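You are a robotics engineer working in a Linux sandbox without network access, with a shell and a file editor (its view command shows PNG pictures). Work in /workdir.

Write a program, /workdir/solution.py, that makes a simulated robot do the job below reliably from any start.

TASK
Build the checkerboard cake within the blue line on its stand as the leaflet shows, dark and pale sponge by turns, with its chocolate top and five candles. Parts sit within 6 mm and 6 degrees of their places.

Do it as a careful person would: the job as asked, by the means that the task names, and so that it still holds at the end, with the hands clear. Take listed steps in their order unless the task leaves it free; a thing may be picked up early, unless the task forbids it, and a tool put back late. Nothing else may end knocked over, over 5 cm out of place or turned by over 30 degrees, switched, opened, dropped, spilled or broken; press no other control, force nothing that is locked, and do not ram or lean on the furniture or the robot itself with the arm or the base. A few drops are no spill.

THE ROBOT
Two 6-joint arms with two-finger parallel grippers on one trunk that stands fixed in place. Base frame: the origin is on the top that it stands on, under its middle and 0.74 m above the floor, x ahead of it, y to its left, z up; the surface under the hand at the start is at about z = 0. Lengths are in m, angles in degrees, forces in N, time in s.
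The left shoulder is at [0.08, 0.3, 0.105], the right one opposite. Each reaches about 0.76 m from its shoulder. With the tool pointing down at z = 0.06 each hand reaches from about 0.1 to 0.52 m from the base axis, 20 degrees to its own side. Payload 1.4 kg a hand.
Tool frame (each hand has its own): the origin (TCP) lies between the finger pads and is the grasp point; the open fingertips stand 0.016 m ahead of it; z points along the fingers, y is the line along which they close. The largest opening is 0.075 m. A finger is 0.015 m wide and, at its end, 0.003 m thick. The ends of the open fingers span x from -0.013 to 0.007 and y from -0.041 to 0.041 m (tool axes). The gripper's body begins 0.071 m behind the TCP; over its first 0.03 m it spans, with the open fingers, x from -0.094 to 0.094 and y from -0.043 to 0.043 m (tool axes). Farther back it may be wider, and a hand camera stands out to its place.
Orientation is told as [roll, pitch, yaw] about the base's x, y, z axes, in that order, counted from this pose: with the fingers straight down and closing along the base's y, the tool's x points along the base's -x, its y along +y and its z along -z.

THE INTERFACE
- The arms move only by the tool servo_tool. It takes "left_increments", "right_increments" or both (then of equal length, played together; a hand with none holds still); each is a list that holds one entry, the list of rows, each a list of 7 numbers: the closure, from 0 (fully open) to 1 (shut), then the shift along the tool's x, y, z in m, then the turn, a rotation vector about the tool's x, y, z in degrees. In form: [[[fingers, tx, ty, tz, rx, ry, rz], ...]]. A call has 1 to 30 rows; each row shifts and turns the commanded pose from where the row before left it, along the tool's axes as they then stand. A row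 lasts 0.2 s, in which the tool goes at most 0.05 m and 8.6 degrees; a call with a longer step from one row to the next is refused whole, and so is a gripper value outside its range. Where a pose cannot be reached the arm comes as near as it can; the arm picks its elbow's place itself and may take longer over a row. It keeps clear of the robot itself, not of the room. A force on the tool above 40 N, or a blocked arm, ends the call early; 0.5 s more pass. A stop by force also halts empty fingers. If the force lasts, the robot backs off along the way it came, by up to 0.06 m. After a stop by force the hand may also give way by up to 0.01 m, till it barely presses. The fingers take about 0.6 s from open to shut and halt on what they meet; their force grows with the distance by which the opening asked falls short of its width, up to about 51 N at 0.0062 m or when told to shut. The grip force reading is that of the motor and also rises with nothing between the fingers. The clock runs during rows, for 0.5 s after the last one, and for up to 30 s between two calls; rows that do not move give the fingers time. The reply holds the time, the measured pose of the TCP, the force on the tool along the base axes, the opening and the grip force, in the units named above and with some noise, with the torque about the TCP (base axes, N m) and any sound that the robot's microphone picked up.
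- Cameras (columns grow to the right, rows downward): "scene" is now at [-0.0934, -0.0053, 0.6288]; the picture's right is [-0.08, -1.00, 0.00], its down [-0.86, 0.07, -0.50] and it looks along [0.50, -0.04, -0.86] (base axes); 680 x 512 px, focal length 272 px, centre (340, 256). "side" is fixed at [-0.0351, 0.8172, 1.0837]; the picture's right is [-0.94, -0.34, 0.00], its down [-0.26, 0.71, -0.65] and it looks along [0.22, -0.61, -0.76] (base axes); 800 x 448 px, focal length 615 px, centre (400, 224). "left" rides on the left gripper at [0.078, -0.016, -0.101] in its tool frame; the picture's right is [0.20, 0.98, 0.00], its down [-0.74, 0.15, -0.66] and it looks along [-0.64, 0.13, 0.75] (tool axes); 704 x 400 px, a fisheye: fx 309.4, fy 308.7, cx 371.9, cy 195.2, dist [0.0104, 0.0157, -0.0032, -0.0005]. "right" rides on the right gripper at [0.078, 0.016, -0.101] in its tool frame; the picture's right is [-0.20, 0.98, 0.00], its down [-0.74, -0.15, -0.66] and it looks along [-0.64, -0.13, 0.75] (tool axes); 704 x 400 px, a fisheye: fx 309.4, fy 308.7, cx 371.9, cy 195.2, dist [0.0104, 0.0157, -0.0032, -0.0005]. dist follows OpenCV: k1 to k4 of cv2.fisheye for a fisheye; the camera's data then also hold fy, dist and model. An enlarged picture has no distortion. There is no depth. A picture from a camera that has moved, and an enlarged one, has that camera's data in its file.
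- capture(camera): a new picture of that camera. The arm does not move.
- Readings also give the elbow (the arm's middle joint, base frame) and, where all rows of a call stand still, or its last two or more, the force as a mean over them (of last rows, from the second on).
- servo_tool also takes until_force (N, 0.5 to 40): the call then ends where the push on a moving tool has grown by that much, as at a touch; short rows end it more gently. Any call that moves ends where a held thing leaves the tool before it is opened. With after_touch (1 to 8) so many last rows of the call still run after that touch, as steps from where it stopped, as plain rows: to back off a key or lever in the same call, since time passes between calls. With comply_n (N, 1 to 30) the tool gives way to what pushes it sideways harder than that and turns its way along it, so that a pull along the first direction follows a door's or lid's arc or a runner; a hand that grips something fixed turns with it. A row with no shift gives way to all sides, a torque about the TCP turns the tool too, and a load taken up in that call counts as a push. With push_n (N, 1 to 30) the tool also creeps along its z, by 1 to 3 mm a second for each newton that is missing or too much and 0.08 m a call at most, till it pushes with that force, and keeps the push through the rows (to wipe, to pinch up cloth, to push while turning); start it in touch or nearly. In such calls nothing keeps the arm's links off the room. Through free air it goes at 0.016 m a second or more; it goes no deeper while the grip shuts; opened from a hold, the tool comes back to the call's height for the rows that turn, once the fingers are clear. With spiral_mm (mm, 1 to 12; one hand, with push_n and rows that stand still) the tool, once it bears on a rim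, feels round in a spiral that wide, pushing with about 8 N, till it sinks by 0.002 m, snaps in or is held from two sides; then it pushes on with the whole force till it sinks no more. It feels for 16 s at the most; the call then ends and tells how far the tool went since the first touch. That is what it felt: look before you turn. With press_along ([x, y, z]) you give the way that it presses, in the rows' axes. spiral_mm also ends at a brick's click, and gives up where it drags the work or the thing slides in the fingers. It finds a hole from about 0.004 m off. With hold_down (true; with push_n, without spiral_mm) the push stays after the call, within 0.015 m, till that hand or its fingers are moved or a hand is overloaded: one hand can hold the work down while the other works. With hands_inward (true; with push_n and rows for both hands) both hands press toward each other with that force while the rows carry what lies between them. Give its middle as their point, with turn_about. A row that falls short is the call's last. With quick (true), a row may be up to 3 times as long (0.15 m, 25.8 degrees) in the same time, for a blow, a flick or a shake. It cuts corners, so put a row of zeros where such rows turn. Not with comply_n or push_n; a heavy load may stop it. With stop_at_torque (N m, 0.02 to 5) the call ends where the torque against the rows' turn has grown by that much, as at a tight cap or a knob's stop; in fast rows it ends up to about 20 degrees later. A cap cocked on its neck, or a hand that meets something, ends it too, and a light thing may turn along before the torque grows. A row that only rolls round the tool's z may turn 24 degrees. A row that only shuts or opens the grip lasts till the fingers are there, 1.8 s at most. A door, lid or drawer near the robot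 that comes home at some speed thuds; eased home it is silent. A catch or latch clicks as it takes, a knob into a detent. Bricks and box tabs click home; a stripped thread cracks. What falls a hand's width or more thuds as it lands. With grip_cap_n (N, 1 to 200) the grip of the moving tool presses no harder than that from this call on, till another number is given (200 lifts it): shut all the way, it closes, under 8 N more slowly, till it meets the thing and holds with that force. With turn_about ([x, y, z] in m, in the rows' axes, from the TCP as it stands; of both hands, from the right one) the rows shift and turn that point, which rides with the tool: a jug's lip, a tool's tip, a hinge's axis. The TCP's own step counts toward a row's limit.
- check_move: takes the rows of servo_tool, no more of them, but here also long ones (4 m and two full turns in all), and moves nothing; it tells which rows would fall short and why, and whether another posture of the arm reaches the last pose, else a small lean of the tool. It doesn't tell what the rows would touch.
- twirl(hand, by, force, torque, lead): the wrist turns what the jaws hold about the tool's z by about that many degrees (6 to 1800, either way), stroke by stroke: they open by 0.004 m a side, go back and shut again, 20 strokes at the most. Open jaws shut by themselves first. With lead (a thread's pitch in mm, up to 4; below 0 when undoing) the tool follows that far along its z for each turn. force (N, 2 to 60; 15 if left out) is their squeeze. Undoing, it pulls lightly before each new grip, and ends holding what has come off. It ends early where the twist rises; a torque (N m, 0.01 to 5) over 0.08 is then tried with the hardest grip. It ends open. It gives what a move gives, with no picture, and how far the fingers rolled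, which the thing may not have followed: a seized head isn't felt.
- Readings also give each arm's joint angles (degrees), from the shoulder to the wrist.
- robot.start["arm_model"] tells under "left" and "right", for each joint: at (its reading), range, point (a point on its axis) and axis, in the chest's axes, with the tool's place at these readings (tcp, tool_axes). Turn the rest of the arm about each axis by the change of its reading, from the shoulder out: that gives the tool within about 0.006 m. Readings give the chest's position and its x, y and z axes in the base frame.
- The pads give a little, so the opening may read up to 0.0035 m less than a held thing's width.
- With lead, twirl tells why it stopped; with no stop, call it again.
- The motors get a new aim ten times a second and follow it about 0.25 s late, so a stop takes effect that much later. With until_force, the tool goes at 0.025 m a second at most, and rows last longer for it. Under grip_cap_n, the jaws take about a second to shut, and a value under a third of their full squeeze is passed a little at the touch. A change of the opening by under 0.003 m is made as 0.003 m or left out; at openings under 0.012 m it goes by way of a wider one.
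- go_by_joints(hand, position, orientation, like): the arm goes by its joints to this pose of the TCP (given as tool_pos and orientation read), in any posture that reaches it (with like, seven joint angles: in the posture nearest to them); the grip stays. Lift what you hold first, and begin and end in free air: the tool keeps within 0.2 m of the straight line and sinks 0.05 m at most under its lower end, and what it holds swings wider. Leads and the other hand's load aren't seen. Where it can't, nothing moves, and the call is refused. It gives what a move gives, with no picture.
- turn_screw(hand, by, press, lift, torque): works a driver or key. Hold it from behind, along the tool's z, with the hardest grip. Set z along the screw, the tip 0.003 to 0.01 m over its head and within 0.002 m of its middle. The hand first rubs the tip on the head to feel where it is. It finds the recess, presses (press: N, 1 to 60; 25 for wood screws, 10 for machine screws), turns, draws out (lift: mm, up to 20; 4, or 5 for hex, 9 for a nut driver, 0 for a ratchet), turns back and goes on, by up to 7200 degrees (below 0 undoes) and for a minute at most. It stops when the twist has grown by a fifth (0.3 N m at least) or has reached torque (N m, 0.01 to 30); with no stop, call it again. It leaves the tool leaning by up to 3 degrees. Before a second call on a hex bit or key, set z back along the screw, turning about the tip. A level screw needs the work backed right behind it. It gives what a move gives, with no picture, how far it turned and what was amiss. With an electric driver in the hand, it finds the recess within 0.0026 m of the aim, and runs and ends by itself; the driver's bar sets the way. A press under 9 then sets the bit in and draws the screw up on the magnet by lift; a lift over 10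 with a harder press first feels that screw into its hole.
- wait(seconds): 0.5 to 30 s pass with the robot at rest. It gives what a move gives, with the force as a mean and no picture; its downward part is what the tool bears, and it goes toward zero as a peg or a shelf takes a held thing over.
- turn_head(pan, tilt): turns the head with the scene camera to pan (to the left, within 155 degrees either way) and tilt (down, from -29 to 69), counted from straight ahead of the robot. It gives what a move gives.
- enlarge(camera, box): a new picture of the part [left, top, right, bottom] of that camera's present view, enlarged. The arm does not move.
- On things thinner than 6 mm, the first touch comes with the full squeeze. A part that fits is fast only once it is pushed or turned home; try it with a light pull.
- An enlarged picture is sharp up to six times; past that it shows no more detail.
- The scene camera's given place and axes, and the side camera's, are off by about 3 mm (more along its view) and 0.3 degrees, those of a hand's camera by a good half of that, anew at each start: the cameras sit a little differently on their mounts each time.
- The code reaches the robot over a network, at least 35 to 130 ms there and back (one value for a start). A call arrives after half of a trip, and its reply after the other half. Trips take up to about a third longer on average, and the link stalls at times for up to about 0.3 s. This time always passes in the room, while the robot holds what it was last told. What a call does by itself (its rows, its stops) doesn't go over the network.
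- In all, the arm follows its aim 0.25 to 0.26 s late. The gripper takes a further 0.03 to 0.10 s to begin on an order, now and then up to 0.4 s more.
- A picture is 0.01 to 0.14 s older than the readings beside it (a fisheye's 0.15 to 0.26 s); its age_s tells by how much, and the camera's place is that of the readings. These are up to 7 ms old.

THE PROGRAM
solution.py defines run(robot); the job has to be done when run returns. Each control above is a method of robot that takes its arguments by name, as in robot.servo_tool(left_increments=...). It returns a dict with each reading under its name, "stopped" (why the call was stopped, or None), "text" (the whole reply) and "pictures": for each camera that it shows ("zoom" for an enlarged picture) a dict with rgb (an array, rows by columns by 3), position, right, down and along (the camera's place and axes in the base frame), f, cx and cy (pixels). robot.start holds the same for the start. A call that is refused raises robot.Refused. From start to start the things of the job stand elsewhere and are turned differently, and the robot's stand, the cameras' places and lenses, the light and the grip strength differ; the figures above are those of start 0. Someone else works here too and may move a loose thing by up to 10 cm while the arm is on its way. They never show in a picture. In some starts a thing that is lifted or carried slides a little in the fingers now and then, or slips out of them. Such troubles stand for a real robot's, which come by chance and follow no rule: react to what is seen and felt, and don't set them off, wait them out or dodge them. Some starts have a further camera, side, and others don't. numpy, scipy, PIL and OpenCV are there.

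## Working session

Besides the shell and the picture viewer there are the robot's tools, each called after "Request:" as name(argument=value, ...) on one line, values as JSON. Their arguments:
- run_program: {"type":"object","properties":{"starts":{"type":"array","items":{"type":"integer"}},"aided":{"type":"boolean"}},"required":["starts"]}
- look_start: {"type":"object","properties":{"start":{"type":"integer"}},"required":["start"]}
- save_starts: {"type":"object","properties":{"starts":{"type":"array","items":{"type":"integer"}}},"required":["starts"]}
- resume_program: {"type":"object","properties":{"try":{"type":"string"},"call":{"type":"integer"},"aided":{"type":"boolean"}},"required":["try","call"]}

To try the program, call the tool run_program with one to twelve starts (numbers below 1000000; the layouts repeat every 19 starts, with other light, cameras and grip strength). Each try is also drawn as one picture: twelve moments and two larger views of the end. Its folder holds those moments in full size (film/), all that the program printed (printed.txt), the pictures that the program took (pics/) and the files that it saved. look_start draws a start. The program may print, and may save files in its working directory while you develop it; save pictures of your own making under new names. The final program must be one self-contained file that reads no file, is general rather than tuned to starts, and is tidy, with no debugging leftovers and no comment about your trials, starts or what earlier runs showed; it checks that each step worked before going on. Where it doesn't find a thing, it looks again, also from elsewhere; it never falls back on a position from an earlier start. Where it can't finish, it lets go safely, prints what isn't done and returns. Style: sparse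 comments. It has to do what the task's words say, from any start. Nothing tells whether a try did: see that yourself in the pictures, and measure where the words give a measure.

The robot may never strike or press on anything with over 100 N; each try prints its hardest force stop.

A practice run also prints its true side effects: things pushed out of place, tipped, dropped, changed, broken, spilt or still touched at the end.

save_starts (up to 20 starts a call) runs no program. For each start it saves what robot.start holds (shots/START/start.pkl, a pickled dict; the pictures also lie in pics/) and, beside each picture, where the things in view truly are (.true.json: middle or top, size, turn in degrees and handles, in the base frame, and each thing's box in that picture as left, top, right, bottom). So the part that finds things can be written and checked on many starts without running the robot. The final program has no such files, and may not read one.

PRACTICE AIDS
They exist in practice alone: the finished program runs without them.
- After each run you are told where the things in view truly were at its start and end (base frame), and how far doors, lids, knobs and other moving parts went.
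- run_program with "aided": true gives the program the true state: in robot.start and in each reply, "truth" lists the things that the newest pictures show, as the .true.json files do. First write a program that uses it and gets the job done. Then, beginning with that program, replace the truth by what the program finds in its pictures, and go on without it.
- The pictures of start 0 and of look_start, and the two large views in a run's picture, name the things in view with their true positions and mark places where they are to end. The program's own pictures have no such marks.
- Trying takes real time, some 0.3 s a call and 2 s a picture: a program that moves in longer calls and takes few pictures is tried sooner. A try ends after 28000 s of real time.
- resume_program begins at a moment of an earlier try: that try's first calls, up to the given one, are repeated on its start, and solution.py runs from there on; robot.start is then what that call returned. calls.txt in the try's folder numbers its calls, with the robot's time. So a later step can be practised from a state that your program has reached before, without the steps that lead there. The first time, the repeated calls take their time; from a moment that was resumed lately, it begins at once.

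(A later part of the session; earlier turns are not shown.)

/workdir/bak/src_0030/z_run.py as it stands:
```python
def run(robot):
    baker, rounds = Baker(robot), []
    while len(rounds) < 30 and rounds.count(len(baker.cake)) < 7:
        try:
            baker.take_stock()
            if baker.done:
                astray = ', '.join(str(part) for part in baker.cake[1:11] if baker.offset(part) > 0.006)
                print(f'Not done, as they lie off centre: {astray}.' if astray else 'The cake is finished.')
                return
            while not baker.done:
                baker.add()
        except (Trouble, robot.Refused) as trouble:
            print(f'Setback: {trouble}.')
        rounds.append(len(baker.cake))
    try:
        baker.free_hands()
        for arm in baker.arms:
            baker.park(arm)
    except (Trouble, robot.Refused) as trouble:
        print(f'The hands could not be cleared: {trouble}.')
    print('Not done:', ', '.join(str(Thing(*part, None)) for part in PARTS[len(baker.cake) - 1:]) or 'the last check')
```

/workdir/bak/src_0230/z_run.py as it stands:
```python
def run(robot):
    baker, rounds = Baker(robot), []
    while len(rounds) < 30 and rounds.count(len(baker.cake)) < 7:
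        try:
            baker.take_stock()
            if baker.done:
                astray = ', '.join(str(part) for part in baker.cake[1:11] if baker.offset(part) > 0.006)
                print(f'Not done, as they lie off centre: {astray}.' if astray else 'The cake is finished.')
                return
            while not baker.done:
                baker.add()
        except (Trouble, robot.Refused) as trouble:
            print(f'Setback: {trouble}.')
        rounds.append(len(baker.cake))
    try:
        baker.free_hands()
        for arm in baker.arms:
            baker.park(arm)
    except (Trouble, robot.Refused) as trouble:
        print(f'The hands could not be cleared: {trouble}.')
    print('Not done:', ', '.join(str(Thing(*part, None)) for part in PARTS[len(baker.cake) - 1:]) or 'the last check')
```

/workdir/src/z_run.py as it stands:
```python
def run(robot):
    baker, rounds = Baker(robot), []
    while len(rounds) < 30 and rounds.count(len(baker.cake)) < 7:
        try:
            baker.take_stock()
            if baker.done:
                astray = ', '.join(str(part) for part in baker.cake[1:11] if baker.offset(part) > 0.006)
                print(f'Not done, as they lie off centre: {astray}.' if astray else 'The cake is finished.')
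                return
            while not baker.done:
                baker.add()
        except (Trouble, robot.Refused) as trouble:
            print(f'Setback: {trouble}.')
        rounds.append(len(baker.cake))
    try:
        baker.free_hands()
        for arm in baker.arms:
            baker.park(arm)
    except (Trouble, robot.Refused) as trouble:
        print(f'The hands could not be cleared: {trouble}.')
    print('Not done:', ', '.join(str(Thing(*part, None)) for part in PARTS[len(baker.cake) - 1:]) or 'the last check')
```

```bash
cd /workdir; cat src/d_table.py
```

```text
# ---------------------------------------------------------------- the table

LAYERS = [[('large', a), ('small', b), ('round', a)] for a, b in (('dark', 'pale'), ('pale', 'dark'), ('dark', 'pale'))]
PARTS = [*LAYERS[0], *LAYERS[1], *LAYERS[2], ('top', 'dark')] + [('candle', None)] * 5


class Table:
    """Keeps the map of the table and moves the arms over it."""

    def __init__(self, robot):
        self.robot = robot
        self.arms = [Arm(robot, side) for side in ('right', 'left')]
        self.head = robot.start['pictures']['scene']
        self.gain = white_balance(View(self.head), 0.)
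        self.cake = [Thing('stand', None, Pose([0.42, -0.15, PLATE_Z]))]
        self.fixed = [Thing('post', None, Pose(p)) for p in (0 * UP, *(arm.foot for arm in self.arms))]
        self.loose, self.stray = [], None
        # The board is laid out around the place where the stand is first seen, and reaches as far as the parts lie.
        self.home, self.ends = None, []

    @property
    def stand(self):
        return self.cake[0]

    def others(self, *skip):
        return [thing for thing in self.loose + self.cake if thing not in skip]

    def room(self, points, *skip):
        """The least distance of these points from the board, the leaflet and all things but the skipped ones."""
        x, _, z = points.T
        middle = (self.home or self.stand.pose).p[0]
        gaps = [z.min(), np.hypot(np.maximum(middle - 0.21 - x, 0), np.maximum(z - BOARD_Z, 0)).min(),
                (middle + np.minimum(0.13 + 0.55 * z, 0.2) - x).min()]
        for thing in self.others(*skip) + self.fixed:
            near = points[norm(points[:, :2] - thing.pose.p[:2]) < thing.radius + 0.08]
            gaps += [thing.gap(near).min()] if len(near) else []
        return min(gaps)

    def travel(self, arm, goal, margin=0.02):
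        """Takes the hand to these joint angles, over whatever lies between."""
        points = arm.points(arm.width)
        if arm.held:
            points = np.vstack([points, arm.held.hull()])
        low = min(arm.tool(q).p[2] for q in (arm.aim, goal))
        best = None
        for level in np.arange(low, 0.32, 0.015):
            ends = [arm.raised(q, level) for q in (arm.aim, goal)]
            count = int(abs(ends[1] - ends[0]).max() / 2) + 2
            gap = min(self.room(arm.tool(q).at(points)) for q in np.linspace(*ends, count))
            if best is None or gap > best[0]:
                best = gap, ends
            if gap >= margin + 0.015 * bool(arm.held):
                break
        arm.play(arm.steps([*best[1], goal], 0.02 if arm.held else 0.035))

    def park(self, arm, swing=40., reach=0.27):
        """Holds the hand high, turned outward by `swing` degrees."""
        swing *= np.sign(arm.foot[1])
        pose = Pose(arm.foot, turn(UP * np.radians(swing))) * Pose([reach, 0, 0.23], attitude(0, 38))
        goal = arm.solve(pose, -2)
        if abs(goal - arm.aim).max() > 6:
            self.travel(arm, goal, 0.04 if self.home else 0.15)

    def scene(self, centre, span):
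        """An enlarged picture from the head of the place within `span` of `centre`."""
        ray = centre - self.head['position']
        self.robot.turn_head(pan=float(heading(ray)), tilt=float(min(angle(ray, ray * [1, 1, 0]), 68)))
        half = min(self.head['f'] * span / norm(ray), 330)
        cx, cy = self.head['cx'], self.head['cy']
        box = [int(v) for v in (cx - half, cy - 0.75 * half, cx + half, cy + 0.75 * half)]
        view = View(self.robot.enlarge(camera='scene', box=box)['pictures']['zoom'], self.gain)
        view.cover([block for arm in self.arms for block in arm.blocks()])
        return view

    def missing(self):
        wanted = PARTS[len(self.cake) - 1:]
        for thing in self.loose:
            wanted.remove((thing.kind, thing.tone))
        return wanted

    def inspect(self, arm, point, twist=0.):
        """A picture of this point from the hand, held well above it."""
        ray = (point - arm.foot) * [1, 1, 0]
        height = max(0.16, max(thing.hull()[:, 2].max() for thing in self.cake) + 0.07)
        for reach in np.arange(np.clip(norm(ray) - 0.035, 0.28, 0.45), 0.2, -0.02):
            for lean in range(16, 50, 4):
                goal = arm.solve(Pose(arm.foot + unit(ray) * reach + height * UP, attitude(heading(ray) + twist, lean)))
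                if goal is not None:
                    self.travel(arm, goal, 0.035)
                    return arm.look()[0]
        raise Trouble(f'the {arm.side} hand cannot get a view')

    def fit_cake(self, views, place, hiding=(), shift=0.005, most=None):
        """Fits the outside of the cake, or of its lowest parts, thought to stand level at this place, to the pictures."""
        level, from_hand = Pose(place) * self.stand.pose.inverse(), views[0].dist is not None
        outer, inner = [], list(hiding)
        for thing in self.cake:
            fitted = thing.kind in ('stand', 'large') or thing.kind == 'top' and from_hand
            (outer if fitted and len(outer) != most else inner).append(thing.put(level * thing.pose))
        return Fit(views, outer, inner, shift, 0.7)

    def move_cake(self, pose, first=0):
        """Records a new pose for one part of the cake, which takes the later ones along."""
        motion = pose * self.cake[first].pose.inverse()
        for thing in self.cake[first:]:
            thing.pose = motion * thing.pose

    def follow_layers(self, view):
        """Records where the layers are if they have been pushed out of line."""
        for ring in self.cake[1:10:3]:
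            fit = Fit([view], [ring], self.others(ring), 2.5 * LEVEL, 0.01)
            note('  layer', fit.quality, fit.count, (fit.pose.p - ring.pose.p) * 1e3)  #dev
            if fit.quality > 0.5 and fit.count > 30 and norm(fit.pose.p - ring.pose.p) > 0.0025:
                self.move_cake(fit.pose, self.cake.index(ring))

    def offset(self, part):
        return norm(self.stand.pose.local(part.pose.p)[:2])

    def close_up(self):
        return self.scene(self.stand.pose.p + 0.055 * UP, 0.155)

    def sight_cake(self, aside=0., quality=0.4, count=80):
        """One look for the stand from the head. Gives the picture and the stand's pose, or None."""
        centre = np.array([0.38, self.stand.pose.p[1] + aside, PLATE_Z])
        view = self.scene(centre, 0.28)
        places = [self.stand.pose.p] + [p for _, p in candidates(view, 'stand', None, centre, 0.25, PLATE_Z, 3)]
        fit = max((self.fit_cake([view], place, (), 0.015, most) for place in places for most in (None, 2)),
                  key=lambda fit: fit.quality * (fit.count > count))
        note('  stand', fit.quality, fit.count, fit.pose.p * 1e3, miss(fit.things[0]))  #dev
        return view, levelled(fit.pose, view.eye, PLATE_Z) if fit.quality > quality and fit.count > count else None

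    def find_cake(self):
        """Finds the stand, and what is on it, moving the arms out of the line of sight if need be."""
        for swing in (40, 0, -30):
            for arm in self.arms:
                self.park(arm, swing)
            for aside in (0, 0.3, -0.3, 0.6):
                view, pose = self.sight_cake(aside)
                if pose:
                    self.move_cake(pose)
                    self.follow_layers(view)
                    self.gain, self.home = white_balance(view, pose.p[1]), self.home or pose
                    return
        raise Trouble('the stand is nowhere to be seen')

    def outlooks(self):
        """Ever new pictures of the board, each with its middle: from the head past the arms, and at last from the hands."""
        middle, left = np.array([0.32, self.stand.pose.p[1], 0.02]), np.array([0, 0.3, 0])
        for centre in (middle, middle + left, middle - left):
            yield self.scene(centre, 0.28), centre
        for arm, centre in zip(self.arms, (middle - left, middle + left)):
            for place in ((-50, 0.42), (0, 0.27)):
                self.park(arm, *place)
                yield self.scene(centre, 0.28), centre
        for arm, other in zip(self.arms, self.arms[::-1]):
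            for y in (-0.2, 0, 0.2):
                if self.missing():
                    self.park(other)
                    centre = np.array([0.42, arm.foot[1] + y, 0.02])
                    yield self.inspect(arm, centre), centre

    def scan(self, view, centre):
        """The loose parts in one picture, as (score, thing)."""
        view.cover([thing.hull() for thing in self.cake + [self.stray] if thing])
        found = []
        for kind, tone in set(PARTS[len(self.cake) - 1:]):
            if kind == 'candle':
                for score, thing in upright_candles(view, centre, 0.25, RACK_Z):
                    fit = fit_part([view], thing, self.cake, 0.002, 1.)
                    note('  candle?', thing.pose.p * 1e3, score, fit.quality, fit.count)  #dev
                    found += [(100 * score, thing)] * bool(fit.quality > 0.4 and fit.count > 20)
                continue
            for fit in detect(view, kind, tone, centre, 0.25, [BOARD_Z], self.cake):
                pose = fit.pose
                if angle(pose.axis, UP) < 5:
                    pose = levelled(pose, view.eye, BOARD_Z if pose.p[0] > self.home.p[0] - 0.232 else 0.)
                if self.room(pose.p[None] + 0.03 * UP) > 0 and abs(fit.pose.p[2] - 0.015) < 0.035:
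                    found.append((fit.quality * fit.count * (2 if kind == 'round' else 1), fit.things[0].put(pose)))
        return found

    def survey(self):
        """Maps the loose parts anew, looking till all have been seen well."""
        self.loose, found = [], [(1e4, self.stray)] * bool(self.stray)
        for arm in self.arms:
            self.park(arm)
        for view, centre in self.outlooks():
            self.loose = []
            seen = self.scan(view, centre)
            # What the hands see is placed less well, and only fills gaps.
            found += seen if view.dist is None else [(score / 5, thing) for score, thing in seen if score > 60]
            weakest = 1000
            for score, thing in sorted(found, key=lambda f: -f[0]):
                apart = all(norm((thing.pose.p - other.pose.p)[:2]) > 0.7 * max(thing.radius + other.radius, 0.03)
                            for other in self.loose)
                if apart and (thing.kind, thing.tone) in self.missing():
                    self.loose.append(thing)
                    weakest = min(weakest, score)
            note('survey', centre, len(self.missing()), weakest)  #dev
            if not self.missing() and weakest > 60:
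                break
        for arm in self.arms:
            self.park(arm)
        self.ends = self.ends or sorted(thing.pose.p[1] for thing in self.others())
        self.fixed += [Thing('holder', None, thing.pose) for thing in self.loose if thing.kind == 'candle'
                       and all(norm(thing.pose.p - other.pose.p) > 0.01 for other in self.fixed)]
        for t in self.loose: note(' ', t, t.pose.p * 1e3, angle(t.pose.axis, UP), miss(t))  #dev

    def calibrate(self, arm):
        """Compares what the hand's camera sees of the larger things with the map, from several poses."""
        marks = [self.stand] + [thing for thing in self.loose if thing.kind != 'candle' and thing.pose.axis[2] > 0.9999]
        large = sorted((mark for mark in marks if mark.radius > 0.06), key=lambda m: norm(m.pose.p - arm.foot))[:3]
        marks += self.cake[1:11:3][-1:]
        views, spare = [], [(large[0], twist) for twist in (0, -40, 40)]
        for mark, twist in [(mark, twist) for mark in large for twist in (-25, 25)] + spare:
            if (mark, twist) in spare and len(arm.sightings) > 4:
                break
            view = self.inspect(arm, mark.pose.p, twist)
            views.append(view)
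            span = 0.025 if len(arm.sightings) > 3 else 0.06
            for thing in marks:
                if angle(thing.pose.p - view.eye, view.pose.axis) < 40:
                    feet = thing.pose.p[2] + np.array([0, -0.25, 0.25]) * span
                    fits = detect(view, thing.kind, thing.tone, thing.pose.p, span, feet, self.others(thing), 1)
                    if fits and fits[0].quality > 0.6 and fits[0].count > 50:
                        seen = view.pose.inverse() * fits[0].pose
                        arm.sightings.append((arm.q, seen, thing.pose.p, 0.006 + 3 * fits[0].spread[3:5].max()))
                        note('  learn', thing, fits[0].quality, fits[0].count, (fits[0].pose.p - thing.pose.p) * 1e3, np.degrees(fits[0].pose.axis[:2]))  #dev
            arm.learn()
        arm.find_tips(views)
        arm.learn()
        note('calibrated', arm.side, arm.error * np.repeat([1, 1e3], [6, 3]))  #dev
        if len(arm.sightings) < 3:
            arm.sightings = []
            raise Trouble(f'the {arm.side} hand camera does not find the parts')
```

```bash
cd /workdir; grep -l "left the tool" runs/*/printed.txt runs/*/notes.txt 2>/dev/null | cut -d/ -f2 | sort -u | tr '\n' ' '; echo; for f in $(grep -l "left the tool" runs/*/notes.txt); do awk -v f=$(basename $(dirname $f)) '/PLAN/{p=$0} /gripped/{g++; gc=$1} /TROUBLE.*left the tool/{print f, "grip#" g, gc, $1, p}' $f | cut -c1-140; done; grep -h "Setback" runs/04[46]*/printed.txt | sort | uniq -c | sort -rn
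```

```text
014_start0 016_start0 026_start8 027_start0 027_start1 027_start13 027_start14 027_start17 027_start3 027_start5 027_start7 027_start8 027_start9 029_start0 029_start1 029_start11 029_start12 029_start13 029_start17 029_start2 029_start3 029_start5 029_start7 029_start9 030_start3 030_start7 030_start9 034_start28 045_start117 045_start120 050_start141 
014_start0 grip#1 c37 c38 c17 p10 PLAN dark large ring left 1.53 lean 20.0 [-2.8 60.4 19.2] 12 -24
016_start0 grip#5 c114 c117 
026_start8 grip#14 c606 c617 c596 p209 [2303s cpu 72] PLAN dark top right 0.25 lean 16.0 None
027_start3 grip#9 c291 c292 c284 p106 [1054s cpu 29] PLAN dark round right 0.83 lean 24.0 None
027_start8 grip#12 c331 c334 c322 p125 [1188s cpu 41] PLAN dark top right 0.24 lean 16.0 None
027_start9 grip#4 c192 c195 c171 p66 [628s cpu 39] PLAN pale large ring left 1.2 lean 16.0 None
034_start28 grip#10 c328 c331 c318 p124 [1093s cpu 37] PLAN dark top right 1.02 lean 24.0 None
045_start117 grip#11 c396 c399 c385 p152 [1269s cpu 45] PLAN dark top right 1.65 lean 28.0  None
045_start120 grip#3 c101 c102 c90 p40 [313s cpu 14] PLAN dark round right 0.27 lean 12.0  None
050_start141 grip#17 c779 c780 c764 p300 [2793s cpu 182] PLAN dark top right 0.54 lean 20.0  None
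      7 Setback: the left hand camera does not find the parts.
      6 Setback: the stand is nowhere to be seen.
      5 Setback: the dark large ring has not stayed in its place.
      4 Setback: no dark large ring is within reach.
      3 Setback: the dark top has not stayed in its place.
      2 Setback: the pale small ring is not where it was.
      2 Setback: the pale large ring is not where it was.
      2 Setback: the pale large ring has not stayed in its place.
      2 Setback: the cake is not where it was.
      1 Setback: the right hand cannot reach its goal.
      1 Setback: the dark small ring is not where it was.
      1 Setback: the dark round is not where it was.
      1 Setback: the dark round is held too low.
      1 Setback: the dark large ring cannot be lined up.
```

```bash
cd /workdir; python3 build.py final; grep -nE "note\(|Log\b|#dev|keep_fit|miss\(|true_rel|open\(" solution.py; awk 'length>130{print FILENAME": "FNR": "length}' solution.py; grep -n "#" solution.py | cut -c1-170; python3 -m pyflakes solution.py 2>&1 | head; rm -rf bak/src_0250; cp -r src bak/src_0250; cp solution.py bak/solution_052.py
```

```text
final 1566 lines
27:# Upright tubes (x, y, inner radius, outer radius, foot, top) that make up each thing.
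161:# ---------------------------------------------------------------- vision
548:# ---------------------------------------------------------------- arms
555:# Cuts through a finger: place along the tool's z, extent along x, thickness.
560:# How far off the readings may be: the joints (degrees) and the arm's foot (m).
800:# ---------------------------------------------------------------- the table
817:        # The board is laid out around the place where the stand is first seen, and reaches as far as the parts lie.
985:            # What the hands see is placed less well, and only fills gaps.
1029:# ---------------------------------------------------------------- the job
1031:# Where the pads lie (from the axis, over the foot); opening on the way in, on the part, as asked and to let go; force.
1033:HOLDS = {'large': Hold(0.06035, 0.0085, 0.043, 0.0233, 0., 0.033, 9.),  # by the wall
1034:         'small': Hold(0., 0.0105, 0.012, 0.030, 0.035, 0.018, 200.),  # from inside, with the fingers' backs
1035:         'round': Hold(0., 0.0195, 0.066, 0.0468, 0., 0.053, 2.5),  # by the upper half, which stays above the ring
1038:# A small ring that is only moved about on the board can also be taken by its wall.
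1040:# Heights over a part's place: where it is lined up, then the stops on its way down. It is let go at the last.
1055:        # For the next part: the tool's poses that have failed, and how far from the aim it has ended each time.
1092:            # The fingertips work just above a surface. The rest of the hand is known less well and keeps farther off.
1214:            # Jaws that come from far are too fast at the touch, and dent it.
1218:            # The top is heavy: it slides out unless its knob is seen to give by 5 mm.
1222:            # Left at the closing force, the jaws creep on and make the ring oval for good.
1242:            # Jaws that are barely open keep it in line while it springs back.
1320:        # The play of the inner parts adds to a large ring's offset, so it is held to a closer limit.
1389:                # The fingertips must be able to open above the ring.
1400:                # The top hides nearly all of the cake from the hand.
python3.13: No module named pyflakes
```

Request:
run_program(starts=[160,161,162,163,164,165,166,167,168,169,170,171])

```text
start 160: the program ran to its end; ended at 1055 s after 593 calls; force stops 0; side effects: none; picture: runs/052_start160/film.png
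truly, at the start (base frame, m): cake stand middle [0.415, -0.191, 0.034], turned -90.0 degrees; chocolate sponge round middle [0.31, -0.351, 0.027], turned -90.0 degrees; small vanilla sponge ring middle [0.19, -0.579, 0.023], turned -89.0 degrees; large chocolate sponge ring middle [0.452, 0.169, 0.027], turned -90.0 degrees; vanilla sponge round middle [0.389, -0.38, 0.027], turned -60.0 degrees; small chocolate sponge ring middle [0.166, -0.431, 0.02], turned 11.0 degrees; large vanilla sponge ring middle [0.288, 0.169, 0.027], turned -90.0 degrees; chocolate sponge round middle [0.467, -0.329, 0.027], turned -167.0 degrees; small vanilla sponge ring middle [0.29, 0.009, 0.027], turned -90.0 degrees; large chocolate sponge ring middle [0.45, 0.004, 0.027], turned -90.0 degrees; chocolate cake top middle [0.439, -0.521, 0.026], turned -90.0 degrees; birthday candle middle [0.242, -0.111, 0.054], turned -90.0 degrees; birthday candle middle [0.242, -0.156, 0.054], turned -90.0 degrees; birthday candle middle [0.242, -0.201, 0.054], turned -90.0 degrees; birthday candle middle [0.242, -0.246, 0.054], turned -90.0 degrees; birthday candle middle [0.242, -0.291, 0.054], turned -90.0 degrees
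truly, at the end (base frame, m): cake stand middle [0.415, -0.191, 0.034], turned -90.0 degrees; chocolate sponge round middle [0.416, -0.192, 0.067], turned -43.0 degrees; small vanilla sponge ring middle [0.415, -0.19, 0.119], turned 7.0 degrees; large chocolate sponge ring middle [0.414, -0.19, 0.119], turned -150.0 degrees; vanilla sponge round middle [0.415, -0.19, 0.093], turned -12.0 degrees; small chocolate sponge ring middle [0.416, -0.19, 0.093], turned 123.0 degrees; large vanilla sponge ring middle [0.416, -0.191, 0.093], turned -140.0 degrees; chocolate sponge round middle [0.414, -0.19, 0.119], turned -154.0 degrees; small vanilla sponge ring middle [0.416, -0.192, 0.067], turned -126.0 degrees; large chocolate sponge ring middle [0.416, -0.191, 0.067], turned -116.0 degrees; chocolate cake top middle [0.414, -0.189, 0.144], turned -18.0 degrees; birthday candle middle [0.468, -0.189, 0.172], turned -108.0 degrees; birthday candle middle [0.431, -0.138, 0.172], turned -84.0 degrees; birthday candle middle [0.431, -0.24, 0.172], turned -71.0 degrees; birthday candle middle [0.37, -0.221, 0.172], turned -48.0 degrees; birthday candle middle [0.371, -0.157, 0.172], turned -26.0 degrees
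The cake is finished.

start 161: the program ran to its end; ended at 1077 s after 615 calls; force stops 0; side effects: none; picture: runs/052_start161/film.png
truly, at the start (base frame, m): cake stand middle [0.417, -0.12, 0.034], turned -90.0 degrees; chocolate sponge round middle [0.312, -0.28, 0.027], turned -90.0 degrees; small vanilla sponge ring middle [0.24, -0.515, 0.027], turned 116.0 degrees; large chocolate sponge ring middle [0.454, 0.24, 0.027], turned -90.0 degrees; vanilla sponge round middle [0.386, -0.297, 0.027], turned -128.0 degrees; small chocolate sponge ring middle [0.277, -0.385, 0.027], turned -90.0 degrees; large vanilla sponge ring middle [0.29, 0.24, 0.027], turned -90.0 degrees; chocolate sponge round middle [0.485, -0.301, 0.027], turned 21.0 degrees; small vanilla sponge ring middle [0.292, 0.08, 0.027], turned -90.0 degrees; large chocolate sponge ring middle [0.452, 0.075, 0.027], turned -90.0 degrees; chocolate cake top middle [0.442, -0.45, 0.026], turned -90.0 degrees; birthday candle middle [0.244, -0.04, 0.054], turned -90.0 degrees; birthday candle middle [0.244, -0.085, 0.054], turned -90.0 degrees; birthday candle middle [0.244, -0.13, 0.054], turned -90.0 degrees; birthday candle middle [0.244, -0.175, 0.054], turned -90.0 degrees; birthday candle middle [0.244, -0.22, 0.054], turned -90.0 degrees
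truly, at the end (base frame, m): cake stand middle [0.417, -0.12, 0.034], turned -90.0 degrees; chocolate sponge round middle [0.418, -0.12, 0.119], turned -54.0 degrees; small vanilla sponge ring middle [0.418, -0.119, 0.067], turned -169.0 degrees; large chocolate sponge ring middle [0.417, -0.12, 0.119], turned -124.0 degrees; vanilla sponge round middle [0.418, -0.12, 0.093], turned -92.0 degrees; small chocolate sponge ring middle [0.418, -0.12, 0.093], turned -41.0 degrees; large vanilla sponge ring middle [0.417, -0.121, 0.093], turned -125.0 degrees; chocolate sponge round middle [0.418, -0.119, 0.067], turned 69.0 degrees; small vanilla sponge ring middle [0.418, -0.119, 0.119], turned -124.0 degrees; large chocolate sponge ring middle [0.418, -0.12, 0.067], turned -103.0 degrees; chocolate cake top middle [0.417, -0.12, 0.144], turned -18.0 degrees; birthday candle middle [0.434, -0.069, 0.172], turned -95.0 degrees; birthday candle middle [0.471, -0.12, 0.172], turned -107.0 degrees; birthday candle middle [0.434, -0.172, 0.172], turned -98.0 degrees; birthday candle middle [0.374, -0.089, 0.172], turned -71.0 degrees; birthday candle middle [0.374, -0.153, 0.172], turned -60.0 degrees
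The cake is finished.

start 162: the program ran to its end; ended at 1225 s after 697 calls; force stops 0; side effects: none; picture: runs/052_start162/film.png
truly, at the start (base frame, m): cake stand middle [0.417, -0.07, 0.034], turned -90.0 degrees; chocolate sponge round middle [0.312, -0.23, 0.027], turned -90.0 degrees; small vanilla sponge ring middle [0.277, -0.455, 0.027], turned -90.0 degrees; large chocolate sponge ring middle [0.454, 0.29, 0.027], turned -90.0 degrees; vanilla sponge round middle [0.382, -0.23, 0.027], turned 1.0 degrees; small chocolate sponge ring middle [0.201, -0.332, 0.025], turned 89.0 degrees; large vanilla sponge ring middle [0.29, 0.29, 0.027], turned -90.0 degrees; chocolate sponge round middle [0.479, -0.252, 0.027], turned -166.0 degrees; small vanilla sponge ring middle [0.292, 0.13, 0.027], turned -90.0 degrees; large chocolate sponge ring middle [0.452, 0.125, 0.027], turned -90.0 degrees; chocolate cake top middle [0.442, -0.4, 0.026], turned -90.0 degrees; birthday candle middle [0.244, 0.01, 0.054], turned -90.0 degrees; birthday candle middle [0.244, -0.035, 0.054], turned -90.0 degrees; birthday candle middle [0.244, -0.08, 0.054], turned -90.0 degrees; birthday candle middle [0.244, -0.125, 0.054], turned -90.0 degrees; birthday candle middle [0.244, -0.17, 0.054], turned -90.0 degrees
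truly, at the end (base frame, m): cake stand middle [0.417, -0.07, 0.034], turned -90.0 degrees; chocolate sponge round middle [0.418, -0.071, 0.067], turned -55.0 degrees; small vanilla sponge ring middle [0.419, -0.072, 0.067], turned -17.0 degrees; large chocolate sponge ring middle [0.419, -0.07, 0.067], turned -126.0 degrees; vanilla sponge round middle [0.421, -0.071, 0.093], turned 38.0 degrees; small chocolate sponge ring middle [0.42, -0.07, 0.093], turned 178.0 degrees; large vanilla sponge ring middle [0.419, -0.07, 0.093], turned -110.0 degrees; chocolate sponge round middle [0.42, -0.071, 0.119], turned -119.0 degrees; small vanilla sponge ring middle [0.418, -0.071, 0.119], turned -126.0 degrees; large chocolate sponge ring middle [0.418, -0.071, 0.119], turned -90.0 degrees; chocolate cake top middle [0.416, -0.072, 0.144], turned -17.0 degrees; birthday candle middle [0.47, -0.071, 0.172], turned -106.0 degrees; birthday candle middle [0.431, -0.02, 0.172], turned -94.0 degrees; birthday candle middle [0.434, -0.123, 0.172], turned -96.0 degrees; birthday candle middle [0.372, -0.041, 0.172], turned -74.0 degrees; birthday candle middle [0.373, -0.104, 0.172], turned -72.0 degrees
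Setback: the left arm was stopped: stopped in row 6 (left hand): the held thing left the tool; the commanded pose is now the measured one.
Setback: the pale large ring has not stayed in its place.
The cake is finished.

start 163: the program ran to its end; ended at 1075 s after 602 calls; force stops 0; side effects: none; picture: runs/052_start163/film.png
truly, at the start (base frame, m): cake stand middle [0.417, -0.07, 0.034], turned -90.0 degrees; chocolate sponge round middle [0.312, -0.23, 0.027], turned -90.0 degrees; small vanilla sponge ring middle [0.176, -0.435, 0.021], turned 161.0 degrees; large chocolate sponge ring middle [0.454, 0.29, 0.027], turned -90.0 degrees; vanilla sponge round middle [0.381, -0.214, 0.027], turned -26.0 degrees; small chocolate sponge ring middle [0.217, -0.297, 0.027], turned -176.0 degrees; large vanilla sponge ring middle [0.29, 0.29, 0.027], turned -90.0 degrees; chocolate sponge round middle [0.483, -0.259, 0.027], turned 140.0 degrees; small vanilla sponge ring middle [0.292, 0.13, 0.027], turned -90.0 degrees; large chocolate sponge ring middle [0.452, 0.125, 0.027], turned -90.0 degrees; chocolate cake top middle [0.442, -0.4, 0.026], turned -90.0 degrees; birthday candle middle [0.244, 0.01, 0.054], turned -90.0 degrees; birthday candle middle [0.244, -0.035, 0.054], turned -90.0 degrees; birthday candle middle [0.244, -0.08, 0.054], turned -90.0 degrees; birthday candle middle [0.244, -0.125, 0.054], turned -90.0 degrees; birthday candle middle [0.244, -0.17, 0.054], turned -90.0 degrees
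truly, at the end (base frame, m): cake stand middle [0.417, -0.07, 0.034], turned -90.0 degrees; chocolate sponge round middle [0.418, -0.07, 0.067], turned -54.0 degrees; small vanilla sponge ring middle [0.419, -0.07, 0.119], turned -67.0 degrees; large chocolate sponge ring middle [0.418, -0.07, 0.119], turned -150.0 degrees; vanilla sponge round middle [0.419, -0.071, 0.093], turned 35.0 degrees; small chocolate sponge ring middle [0.418, -0.071, 0.093], turned -104.0 degrees; large vanilla sponge ring middle [0.418, -0.071, 0.093], turned -151.0 degrees; chocolate sponge round middle [0.42, -0.071, 0.119], turned -172.0 degrees; small vanilla sponge ring middle [0.417, -0.07, 0.067], turned -112.0 degrees; large chocolate sponge ring middle [0.417, -0.069, 0.067], turned -126.0 degrees; chocolate cake top middle [0.417, -0.07, 0.144], turned -18.0 degrees; birthday candle middle [0.433, -0.122, 0.172], turned -108.0 degrees; birthday candle middle [0.373, -0.038, 0.172], turned -107.0 degrees; birthday candle middle [0.434, -0.019, 0.172], turned -93.0 degrees; birthday candle middle [0.47, -0.071, 0.172], turned -93.0 degrees; birthday candle middle [0.373, -0.102, 0.172], turned -62.0 degrees
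The cake is finished.

start 164: the program ran to its end; ended at 1049 s after 582 calls; force stops 0; side effects: none; picture: runs/052_start164/film.png
truly, at the start (base frame, m): cake stand middle [0.417, -0.07, 0.034], turned -90.0 degrees; chocolate sponge round middle [0.312, -0.23, 0.027], turned -90.0 degrees; small vanilla sponge ring middle [0.191, -0.464, 0.023], turned 146.0 degrees; large chocolate sponge ring middle [0.454, 0.29, 0.027], turned -90.0 degrees; vanilla sponge round middle [0.414, -0.208, 0.027], turned 101.0 degrees; small chocolate sponge ring middle [0.206, -0.309, 0.026], turned 88.0 degrees; large vanilla sponge ring middle [0.29, 0.29, 0.027], turned -90.0 degrees; chocolate sponge round middle [0.487, -0.277, 0.027], turned -2.0 degrees; small vanilla sponge ring middle [0.292, 0.13, 0.027], turned -90.0 degrees; large chocolate sponge ring middle [0.452, 0.125, 0.027], turned -90.0 degrees; chocolate cake top middle [0.442, -0.4, 0.026], turned -90.0 degrees; birthday candle middle [0.244, 0.01, 0.054], turned -90.0 degrees; birthday candle middle [0.244, -0.035, 0.054], turned -90.0 degrees; birthday candle middle [0.244, -0.08, 0.054], turned -90.0 degrees; birthday candle middle [0.244, -0.125, 0.054], turned -90.0 degrees; birthday candle middle [0.244, -0.17, 0.054], turned -90.0 degrees
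truly, at the end (base frame, m): cake stand middle [0.417, -0.07, 0.034], turned -90.0 degrees; chocolate sponge round middle [0.419, -0.07, 0.119], turned -54.0 degrees; small vanilla sponge ring middle [0.419, -0.07, 0.067], turned -90.0 degrees; large chocolate sponge ring middle [0.417, -0.07, 0.119], turned -150.0 degrees; vanilla sponge round middle [0.419, -0.071, 0.093], turned 90.0 degrees; small chocolate sponge ring middle [0.419, -0.071, 0.093], turned 164.0 degrees; large vanilla sponge ring middle [0.418, -0.071, 0.093], turned -150.0 degrees; chocolate sponge round middle [0.419, -0.07, 0.067], turned 45.0 degrees; small vanilla sponge ring middle [0.418, -0.071, 0.119], turned -114.0 degrees; large chocolate sponge ring middle [0.418, -0.07, 0.067], turned -126.0 degrees; chocolate cake top middle [0.417, -0.071, 0.144], turned -18.0 degrees; birthday candle middle [0.471, -0.07, 0.172], turned -116.0 degrees; birthday candle middle [0.434, -0.019, 0.172], turned -103.0 degrees; birthday candle middle [0.433, -0.122, 0.172], turned -95.0 degrees; birthday candle middle [0.373, -0.039, 0.172], turned -83.0 degrees; birthday candle middle [0.373, -0.102, 0.172], turned -73.0 degrees
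The cake is finished.

start 165: the program ran to its end; ended at 1039 s after 596 calls; force stops 0; side effects: none; picture: runs/052_start165/film.png
truly, at the start (base frame, m): cake stand middle [0.412, -0.056, 0.034], turned -90.0 degrees; chocolate sponge round middle [0.308, -0.217, 0.027], turned -90.0 degrees; small vanilla sponge ring middle [0.275, -0.442, 0.027], turned -90.0 degrees; large chocolate sponge ring middle [0.447, 0.304, 0.027], turned -90.0 degrees; vanilla sponge round middle [0.393, -0.216, 0.027], turned -90.0 degrees; small chocolate sponge ring middle [0.183, -0.316, 0.022], turned -55.0 degrees; large vanilla sponge ring middle [0.283, 0.303, 0.027], turned -90.0 degrees; chocolate sponge round middle [0.467, -0.214, 0.027], turned 28.0 degrees; small vanilla sponge ring middle [0.286, 0.143, 0.027], turned -90.0 degrees; large chocolate sponge ring middle [0.446, 0.139, 0.027], turned -90.0 degrees; chocolate cake top middle [0.439, -0.386, 0.026], turned -90.0 degrees; birthday candle middle [0.239, 0.023, 0.054], turned -90.0 degrees; birthday candle middle [0.239, -0.022, 0.054], turned -90.0 degrees; birthday candle middle [0.239, -0.067, 0.054], turned -90.0 degrees; birthday candle middle [0.24, -0.112, 0.054], turned -90.0 degrees; birthday candle middle [0.24, -0.157, 0.054], turned -90.0 degrees
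truly, at the end (base frame, m): cake stand middle [0.412, -0.056, 0.034], turned -90.0 degrees; chocolate sponge round middle [0.412, -0.058, 0.119], turned -53.0 degrees; small vanilla sponge ring middle [0.411, -0.057, 0.067], turned -19.0 degrees; large chocolate sponge ring middle [0.411, -0.056, 0.067], turned -137.0 degrees; vanilla sponge round middle [0.415, -0.057, 0.093], turned -52.0 degrees; small chocolate sponge ring middle [0.415, -0.058, 0.093], turned 37.0 degrees; large vanilla sponge ring middle [0.413, -0.057, 0.093], turned -163.0 degrees; chocolate sponge round middle [0.411, -0.058, 0.067], turned 63.0 degrees; small vanilla sponge ring middle [0.412, -0.057, 0.119], turned -113.0 degrees; large chocolate sponge ring middle [0.412, -0.058, 0.119], turned -100.0 degrees; chocolate cake top middle [0.412, -0.057, 0.144], turned -18.0 degrees; birthday candle middle [0.429, -0.006, 0.172], turned -100.0 degrees; birthday candle middle [0.466, -0.057, 0.172], turned -115.0 degrees; birthday candle middle [0.368, -0.026, 0.172], turned -95.0 degrees; birthday candle middle [0.429, -0.108, 0.172], turned -95.0 degrees; birthday candle middle [0.369, -0.089, 0.172], turned -84.0 degrees
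The cake is finished.

start 166: the program ran to its end; ended at 984 s after 553 calls; force stops 0; side effects: none; picture: runs/052_start166/film.png
truly, at the start (base frame, m): cake stand middle [0.417, -0.22, 0.034], turned -90.0 degrees; chocolate sponge round middle [0.312, -0.38, 0.027], turned -90.0 degrees; small vanilla sponge ring middle [0.148, -0.456, 0.013], turned 19.0 degrees; large chocolate sponge ring middle [0.454, 0.14, 0.027], turned -90.0 degrees; vanilla sponge round middle [0.395, -0.42, 0.027], turned 42.0 degrees; small chocolate sponge ring middle [0.186, -0.61, 0.022], turned 110.0 degrees; large vanilla sponge ring middle [0.29, 0.14, 0.027], turned -90.0 degrees; chocolate sponge round middle [0.48, -0.404, 0.027], turned -111.0 degrees; small vanilla sponge ring middle [0.292, -0.02, 0.027], turned -90.0 degrees; large chocolate sponge ring middle [0.452, -0.025, 0.027], turned -90.0 degrees; chocolate cake top middle [0.442, -0.55, 0.026], turned -90.0 degrees; birthday candle middle [0.244, -0.14, 0.054], turned -90.0 degrees; birthday candle middle [0.244, -0.185, 0.054], turned -90.0 degrees; birthday candle middle [0.244, -0.23, 0.054], turned -90.0 degrees; birthday candle middle [0.244, -0.275, 0.054], turned -90.0 degrees; birthday candle middle [0.244, -0.32, 0.054], turned -90.0 degrees
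truly, at the end (base frame, m): cake stand middle [0.417, -0.22, 0.034], turned -90.0 degrees; chocolate sponge round middle [0.417, -0.219, 0.119], turned -42.0 degrees; small vanilla sponge ring middle [0.417, -0.219, 0.119], turned 114.0 degrees; large chocolate sponge ring middle [0.416, -0.219, 0.119], turned -113.0 degrees; vanilla sponge round middle [0.419, -0.221, 0.093], turned 101.0 degrees; small chocolate sponge ring middle [0.418, -0.221, 0.093], turned -154.0 degrees; large vanilla sponge ring middle [0.417, -0.22, 0.093], turned -130.0 degrees; small vanilla sponge ring middle [0.419, -0.221, 0.067], turned -126.0 degrees; large chocolate sponge ring middle [0.418, -0.221, 0.067], turned -116.0 degrees; chocolate cake top middle [0.417, -0.22, 0.144], turned -18.0 degrees; birthday candle middle [0.471, -0.221, 0.172], turned -108.0 degrees; birthday candle middle [0.433, -0.169, 0.172], turned -72.0 degrees; birthday candle middle [0.433, -0.272, 0.172], turned -72.0 degrees; birthday candle middle [0.373, -0.189, 0.172], turned -48.0 degrees; birthday candle middle [0.373, -0.252, 0.172], turned -25.0 degrees; folded red t-shirt middle [0.229, 0.655, 0.031], turned -89.0 degrees
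The cake is finished.

start 167: the program ran to its end; ended at 962 s after 562 calls; force stops 0; side effects: none; picture: runs/052_start167/film.png
truly, at the start (base frame, m): cake stand middle [0.417, -0.27, 0.034], turned -90.0 degrees; chocolate sponge round middle [0.312, -0.43, 0.027], turned -90.0 degrees; small vanilla sponge ring middle [0.247, -0.65, 0.027], turned -180.0 degrees; large chocolate sponge ring middle [0.454, 0.09, 0.027], turned -90.0 degrees; vanilla sponge round middle [0.397, -0.43, 0.027], turned -90.0 degrees; small chocolate sponge ring middle [0.15, -0.486, 0.013], turned 105.0 degrees; large vanilla sponge ring middle [0.29, 0.09, 0.027], turned -90.0 degrees; chocolate sponge round middle [0.481, -0.452, 0.027], turned -139.0 degrees; small vanilla sponge ring middle [0.292, -0.07, 0.027], turned -90.0 degrees; large chocolate sponge ring middle [0.452, -0.075, 0.027], turned -90.0 degrees; chocolate cake top middle [0.442, -0.6, 0.026], turned -90.0 degrees; birthday candle middle [0.244, -0.19, 0.054], turned -90.0 degrees; birthday candle middle [0.244, -0.235, 0.054], turned -90.0 degrees; birthday candle middle [0.244, -0.28, 0.054], turned -90.0 degrees; birthday candle middle [0.244, -0.325, 0.054], turned -90.0 degrees; birthday candle middle [0.244, -0.37, 0.054], turned -90.0 degrees
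truly, at the end (base frame, m): cake stand middle [0.417, -0.27, 0.034], turned -90.0 degrees; chocolate sponge round middle [0.419, -0.271, 0.119], turned -40.0 degrees; small vanilla sponge ring middle [0.418, -0.271, 0.067], turned -123.0 degrees; large chocolate sponge ring middle [0.418, -0.271, 0.119], turned -127.0 degrees; vanilla sponge round middle [0.416, -0.271, 0.093], turned -42.0 degrees; small chocolate sponge ring middle [0.417, -0.272, 0.093], turned 177.0 degrees; large vanilla sponge ring middle [0.418, -0.271, 0.093], turned -152.0 degrees; chocolate sponge round middle [0.417, -0.271, 0.067], turned -92.0 degrees; small vanilla sponge ring middle [0.419, -0.272, 0.119], turned -125.0 degrees; large chocolate sponge ring middle [0.418, -0.271, 0.067], turned -117.0 degrees; chocolate cake top middle [0.418, -0.271, 0.144], turned -17.0 degrees; birthday candle middle [0.472, -0.27, 0.172], turned -84.0 degrees; birthday candle middle [0.375, -0.24, 0.172], turned -59.0 degrees; birthday candle middle [0.375, -0.303, 0.172], turned -48.0 degrees; birthday candle middle [0.436, -0.322, 0.172], turned -34.0 degrees; birthday candle middle [0.434, -0.219, 0.172], turned -11.0 degrees
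Setback: the dark round is not where it was.
The cake is finished.

start 168: the program ran to its end; ended at 1153 s after 651 calls; force stops 0; side effects: none; picture: runs/052_start168/film.png
truly, at the start (base frame, m): cake stand middle [0.417, -0.27, 0.034], turned -90.0 degrees; chocolate sponge round middle [0.312, -0.43, 0.027], turned -90.0 degrees; small vanilla sponge ring middle [0.244, -0.671, 0.027], turned -39.0 degrees; large chocolate sponge ring middle [0.454, 0.09, 0.027], turned -90.0 degrees; vanilla sponge round middle [0.378, -0.415, 0.027], turned -72.0 degrees; small chocolate sponge ring middle [0.151, -0.487, 0.013], turned 115.0 degrees; large vanilla sponge ring middle [0.29, 0.09, 0.027], turned -90.0 degrees; chocolate sponge round middle [0.472, -0.446, 0.027], turned -142.0 degrees; small vanilla sponge ring middle [0.292, -0.07, 0.027], turned -90.0 degrees; large chocolate sponge ring middle [0.452, -0.075, 0.027], turned -90.0 degrees; chocolate cake top middle [0.442, -0.6, 0.026], turned -90.0 degrees; birthday candle middle [0.244, -0.19, 0.054], turned -90.0 degrees; birthday candle middle [0.244, -0.235, 0.054], turned -90.0 degrees; birthday candle middle [0.244, -0.28, 0.054], turned -90.0 degrees; birthday candle middle [0.244, -0.325, 0.054], turned -90.0 degrees; birthday candle middle [0.244, -0.37, 0.054], turned -90.0 degrees
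truly, at the end (base frame, m): cake stand middle [0.417, -0.27, 0.034], turned -90.0 degrees; chocolate sponge round middle [0.417, -0.269, 0.119], turned -42.0 degrees; small vanilla sponge ring middle [0.417, -0.27, 0.119], turned 32.0 degrees; large chocolate sponge ring middle [0.418, -0.27, 0.119], turned -116.0 degrees; vanilla sponge round middle [0.421, -0.272, 0.093], turned -38.0 degrees; small chocolate sponge ring middle [0.42, -0.272, 0.093], turned -162.0 degrees; large vanilla sponge ring middle [0.419, -0.271, 0.093], turned -140.0 degrees; chocolate sponge round middle [0.417, -0.271, 0.067], turned -94.0 degrees; small vanilla sponge ring middle [0.418, -0.272, 0.067], turned -139.0 degrees; large chocolate sponge ring middle [0.418, -0.272, 0.067], turned -120.0 degrees; chocolate cake top middle [0.417, -0.269, 0.144], turned -18.0 degrees; birthday candle middle [0.471, -0.269, 0.172], turned -84.0 degrees; birthday candle middle [0.433, -0.218, 0.172], turned -61.0 degrees; birthday candle middle [0.373, -0.301, 0.172], turned -50.0 degrees; birthday candle middle [0.373, -0.238, 0.172], turned -26.0 degrees; birthday candle middle [0.434, -0.32, 0.172], turned -27.0 degrees
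Setback: the dark large ring has not stayed in its place.
Setback: the dark large ring is not where it was.
The cake is finished.

start 169: the program ran to its end; ended at 1001 s after 573 calls; force stops 0; side effects: none; picture: runs/052_start169/film.png
truly, at the start (base frame, m): cake stand middle [0.417, -0.27, 0.034], turned -90.0 degrees; chocolate sponge round middle [0.312, -0.43, 0.027], turned -90.0 degrees; small vanilla sponge ring middle [0.146, -0.483, 0.013], turned -25.0 degrees; large chocolate sponge ring middle [0.454, 0.09, 0.027], turned -90.0 degrees; vanilla sponge round middle [0.394, -0.413, 0.027], turned -113.0 degrees; small chocolate sponge ring middle [0.173, -0.635, 0.021], turned -131.0 degrees; large vanilla sponge ring middle [0.29, 0.09, 0.027], turned -90.0 degrees; chocolate sponge round middle [0.482, -0.43, 0.027], turned -90.0 degrees; small vanilla sponge ring middle [0.292, -0.07, 0.027], turned -90.0 degrees; large chocolate sponge ring middle [0.452, -0.075, 0.027], turned -90.0 degrees; chocolate cake top middle [0.442, -0.6, 0.026], turned -90.0 degrees; birthday candle middle [0.244, -0.19, 0.054], turned -90.0 degrees; birthday candle middle [0.244, -0.235, 0.054], turned -90.0 degrees; birthday candle middle [0.244, -0.28, 0.054], turned -90.0 degrees; birthday candle middle [0.244, -0.325, 0.054], turned -90.0 degrees; birthday candle middle [0.244, -0.37, 0.054], turned -90.0 degrees
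truly, at the end (base frame, m): cake stand middle [0.417, -0.27, 0.034], turned -90.0 degrees; chocolate sponge round middle [0.417, -0.27, 0.119], turned -31.0 degrees; small vanilla sponge ring middle [0.416, -0.27, 0.119], turned 58.0 degrees; large chocolate sponge ring middle [0.417, -0.269, 0.119], turned -126.0 degrees; vanilla sponge round middle [0.418, -0.27, 0.093], turned -41.0 degrees; small chocolate sponge ring middle [0.417, -0.27, 0.093], turned -46.0 degrees; large vanilla sponge ring middle [0.417, -0.271, 0.093], turned -140.0 degrees; chocolate sponge round middle [0.417, -0.272, 0.067], turned -42.0 degrees; small vanilla sponge ring middle [0.417, -0.272, 0.067], turned -125.0 degrees; large chocolate sponge ring middle [0.416, -0.271, 0.067], turned -108.0 degrees; chocolate cake top middle [0.418, -0.272, 0.144], turned -20.0 degrees; birthday candle middle [0.472, -0.273, 0.172], turned -85.0 degrees; birthday candle middle [0.374, -0.302, 0.172], turned -60.0 degrees; birthday candle middle [0.376, -0.239, 0.172], turned -38.0 degrees; birthday candle middle [0.433, -0.324, 0.172], turned -39.0 degrees; birthday candle middle [0.436, -0.221, 0.172], turned -14.0 degrees
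The cake is finished.

start 170: the program ran to its end; ended at 1011 s after 574 calls; force stops 0; side effects: none; picture: runs/052_start170/film.png
truly, at the start (base frame, m): cake stand middle [0.412, -0.051, 0.034], turned -89.0 degrees; chocolate sponge round middle [0.309, -0.212, 0.027], turned -89.0 degrees; small vanilla sponge ring middle [0.276, -0.438, 0.027], turned -89.0 degrees; large chocolate sponge ring middle [0.445, 0.309, 0.027], turned -89.0 degrees; vanilla sponge round middle [0.407, -0.225, 0.027], turned -133.0 degrees; small chocolate sponge ring middle [0.275, -0.318, 0.027], turned -89.0 degrees; large vanilla sponge ring middle [0.281, 0.307, 0.027], turned -89.0 degrees; chocolate sponge round middle [0.497, -0.228, 0.027], turned 89.0 degrees; small vanilla sponge ring middle [0.285, 0.147, 0.027], turned -89.0 degrees; large chocolate sponge ring middle [0.445, 0.144, 0.027], turned -89.0 degrees; chocolate cake top middle [0.44, -0.381, 0.026], turned -89.0 degrees; birthday candle middle [0.238, 0.027, 0.054], turned -89.0 degrees; birthday candle middle [0.239, -0.018, 0.054], turned -89.0 degrees; birthday candle middle [0.239, -0.063, 0.054], turned -89.0 degrees; birthday candle middle [0.24, -0.108, 0.054], turned -89.0 degrees; birthday candle middle [0.24, -0.153, 0.054], turned -89.0 degrees
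truly, at the end (base frame, m): cake stand middle [0.412, -0.051, 0.034], turned -89.0 degrees; chocolate sponge round middle [0.412, -0.052, 0.067], turned -54.0 degrees; small vanilla sponge ring middle [0.411, -0.052, 0.067], turned -19.0 degrees; large chocolate sponge ring middle [0.413, -0.051, 0.119], turned -150.0 degrees; vanilla sponge round middle [0.414, -0.053, 0.093], turned -98.0 degrees; small chocolate sponge ring middle [0.413, -0.053, 0.093], turned -31.0 degrees; large vanilla sponge ring middle [0.413, -0.053, 0.093], turned -112.0 degrees; chocolate sponge round middle [0.413, -0.052, 0.119], turned 113.0 degrees; small vanilla sponge ring middle [0.412, -0.052, 0.119], turned -113.0 degrees; large chocolate sponge ring middle [0.411, -0.051, 0.067], turned -127.0 degrees; chocolate cake top middle [0.412, -0.052, 0.144], turned -17.0 degrees; birthday candle middle [0.466, -0.051, 0.172], turned -115.0 degrees; birthday candle middle [0.369, -0.085, 0.172], turned -108.0 degrees; birthday candle middle [0.43, -0.103, 0.172], turned -93.0 degrees; birthday candle middle [0.368, -0.021, 0.172], turned -84.0 degrees; birthday candle middle [0.429, -0.001, 0.172], turned -58.0 degrees
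The cake is finished.

start 171: the program ran to its end; ended at 1011 s after 581 calls; force stops 0; side effects: none; picture: runs/052_start171/film.png
truly, at the start (base frame, m): cake stand middle [0.417, -0.07, 0.034], turned -90.0 degrees; chocolate sponge round middle [0.312, -0.23, 0.027], turned -90.0 degrees; small vanilla sponge ring middle [0.241, -0.476, 0.027], turned 3.0 degrees; large chocolate sponge ring middle [0.454, 0.29, 0.027], turned -90.0 degrees; vanilla sponge round middle [0.397, -0.253, 0.027], turned 139.0 degrees; small chocolate sponge ring middle [0.22, -0.331, 0.027], turned 63.0 degrees; large vanilla sponge ring middle [0.29, 0.29, 0.027], turned -90.0 degrees; chocolate sponge round middle [0.479, -0.214, 0.027], turned 159.0 degrees; small vanilla sponge ring middle [0.292, 0.13, 0.027], turned -90.0 degrees; large chocolate sponge ring middle [0.452, 0.125, 0.027], turned -90.0 degrees; chocolate cake top middle [0.442, -0.4, 0.026], turned -90.0 degrees; birthday candle middle [0.244, 0.01, 0.054], turned -90.0 degrees; birthday candle middle [0.244, -0.035, 0.054], turned -90.0 degrees; birthday candle middle [0.244, -0.08, 0.054], turned -90.0 degrees; birthday candle middle [0.244, -0.125, 0.054], turned -90.0 degrees; birthday candle middle [0.244, -0.17, 0.054], turned -90.0 degrees
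truly, at the end (base frame, m): cake stand middle [0.417, -0.07, 0.034], turned -90.0 degrees; chocolate sponge round middle [0.419, -0.069, 0.119], turned -54.0 degrees; small vanilla sponge ring middle [0.418, -0.069, 0.067], turned 91.0 degrees; large chocolate sponge ring middle [0.417, -0.07, 0.067], turned -126.0 degrees; vanilla sponge round middle [0.418, -0.068, 0.093], turned 175.0 degrees; small chocolate sponge ring middle [0.417, -0.069, 0.093], turned 146.0 degrees; large vanilla sponge ring middle [0.417, -0.07, 0.093], turned -150.0 degrees; chocolate sponge round middle [0.418, -0.069, 0.067], turned -166.0 degrees; small vanilla sponge ring middle [0.418, -0.07, 0.119], turned -114.0 degrees; large chocolate sponge ring middle [0.418, -0.069, 0.119], turned -102.0 degrees; chocolate cake top middle [0.417, -0.069, 0.144], turned -18.0 degrees; birthday candle middle [0.471, -0.07, 0.172], turned -105.0 degrees; birthday candle middle [0.434, -0.018, 0.172], turned -106.0 degrees; birthday candle middle [0.374, -0.038, 0.172], turned -84.0 degrees; birthday candle middle [0.433, -0.121, 0.172], turned -106.0 degrees; birthday candle middle [0.373, -0.101, 0.172], turned -85.0 degrees
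The cake is finished.
```

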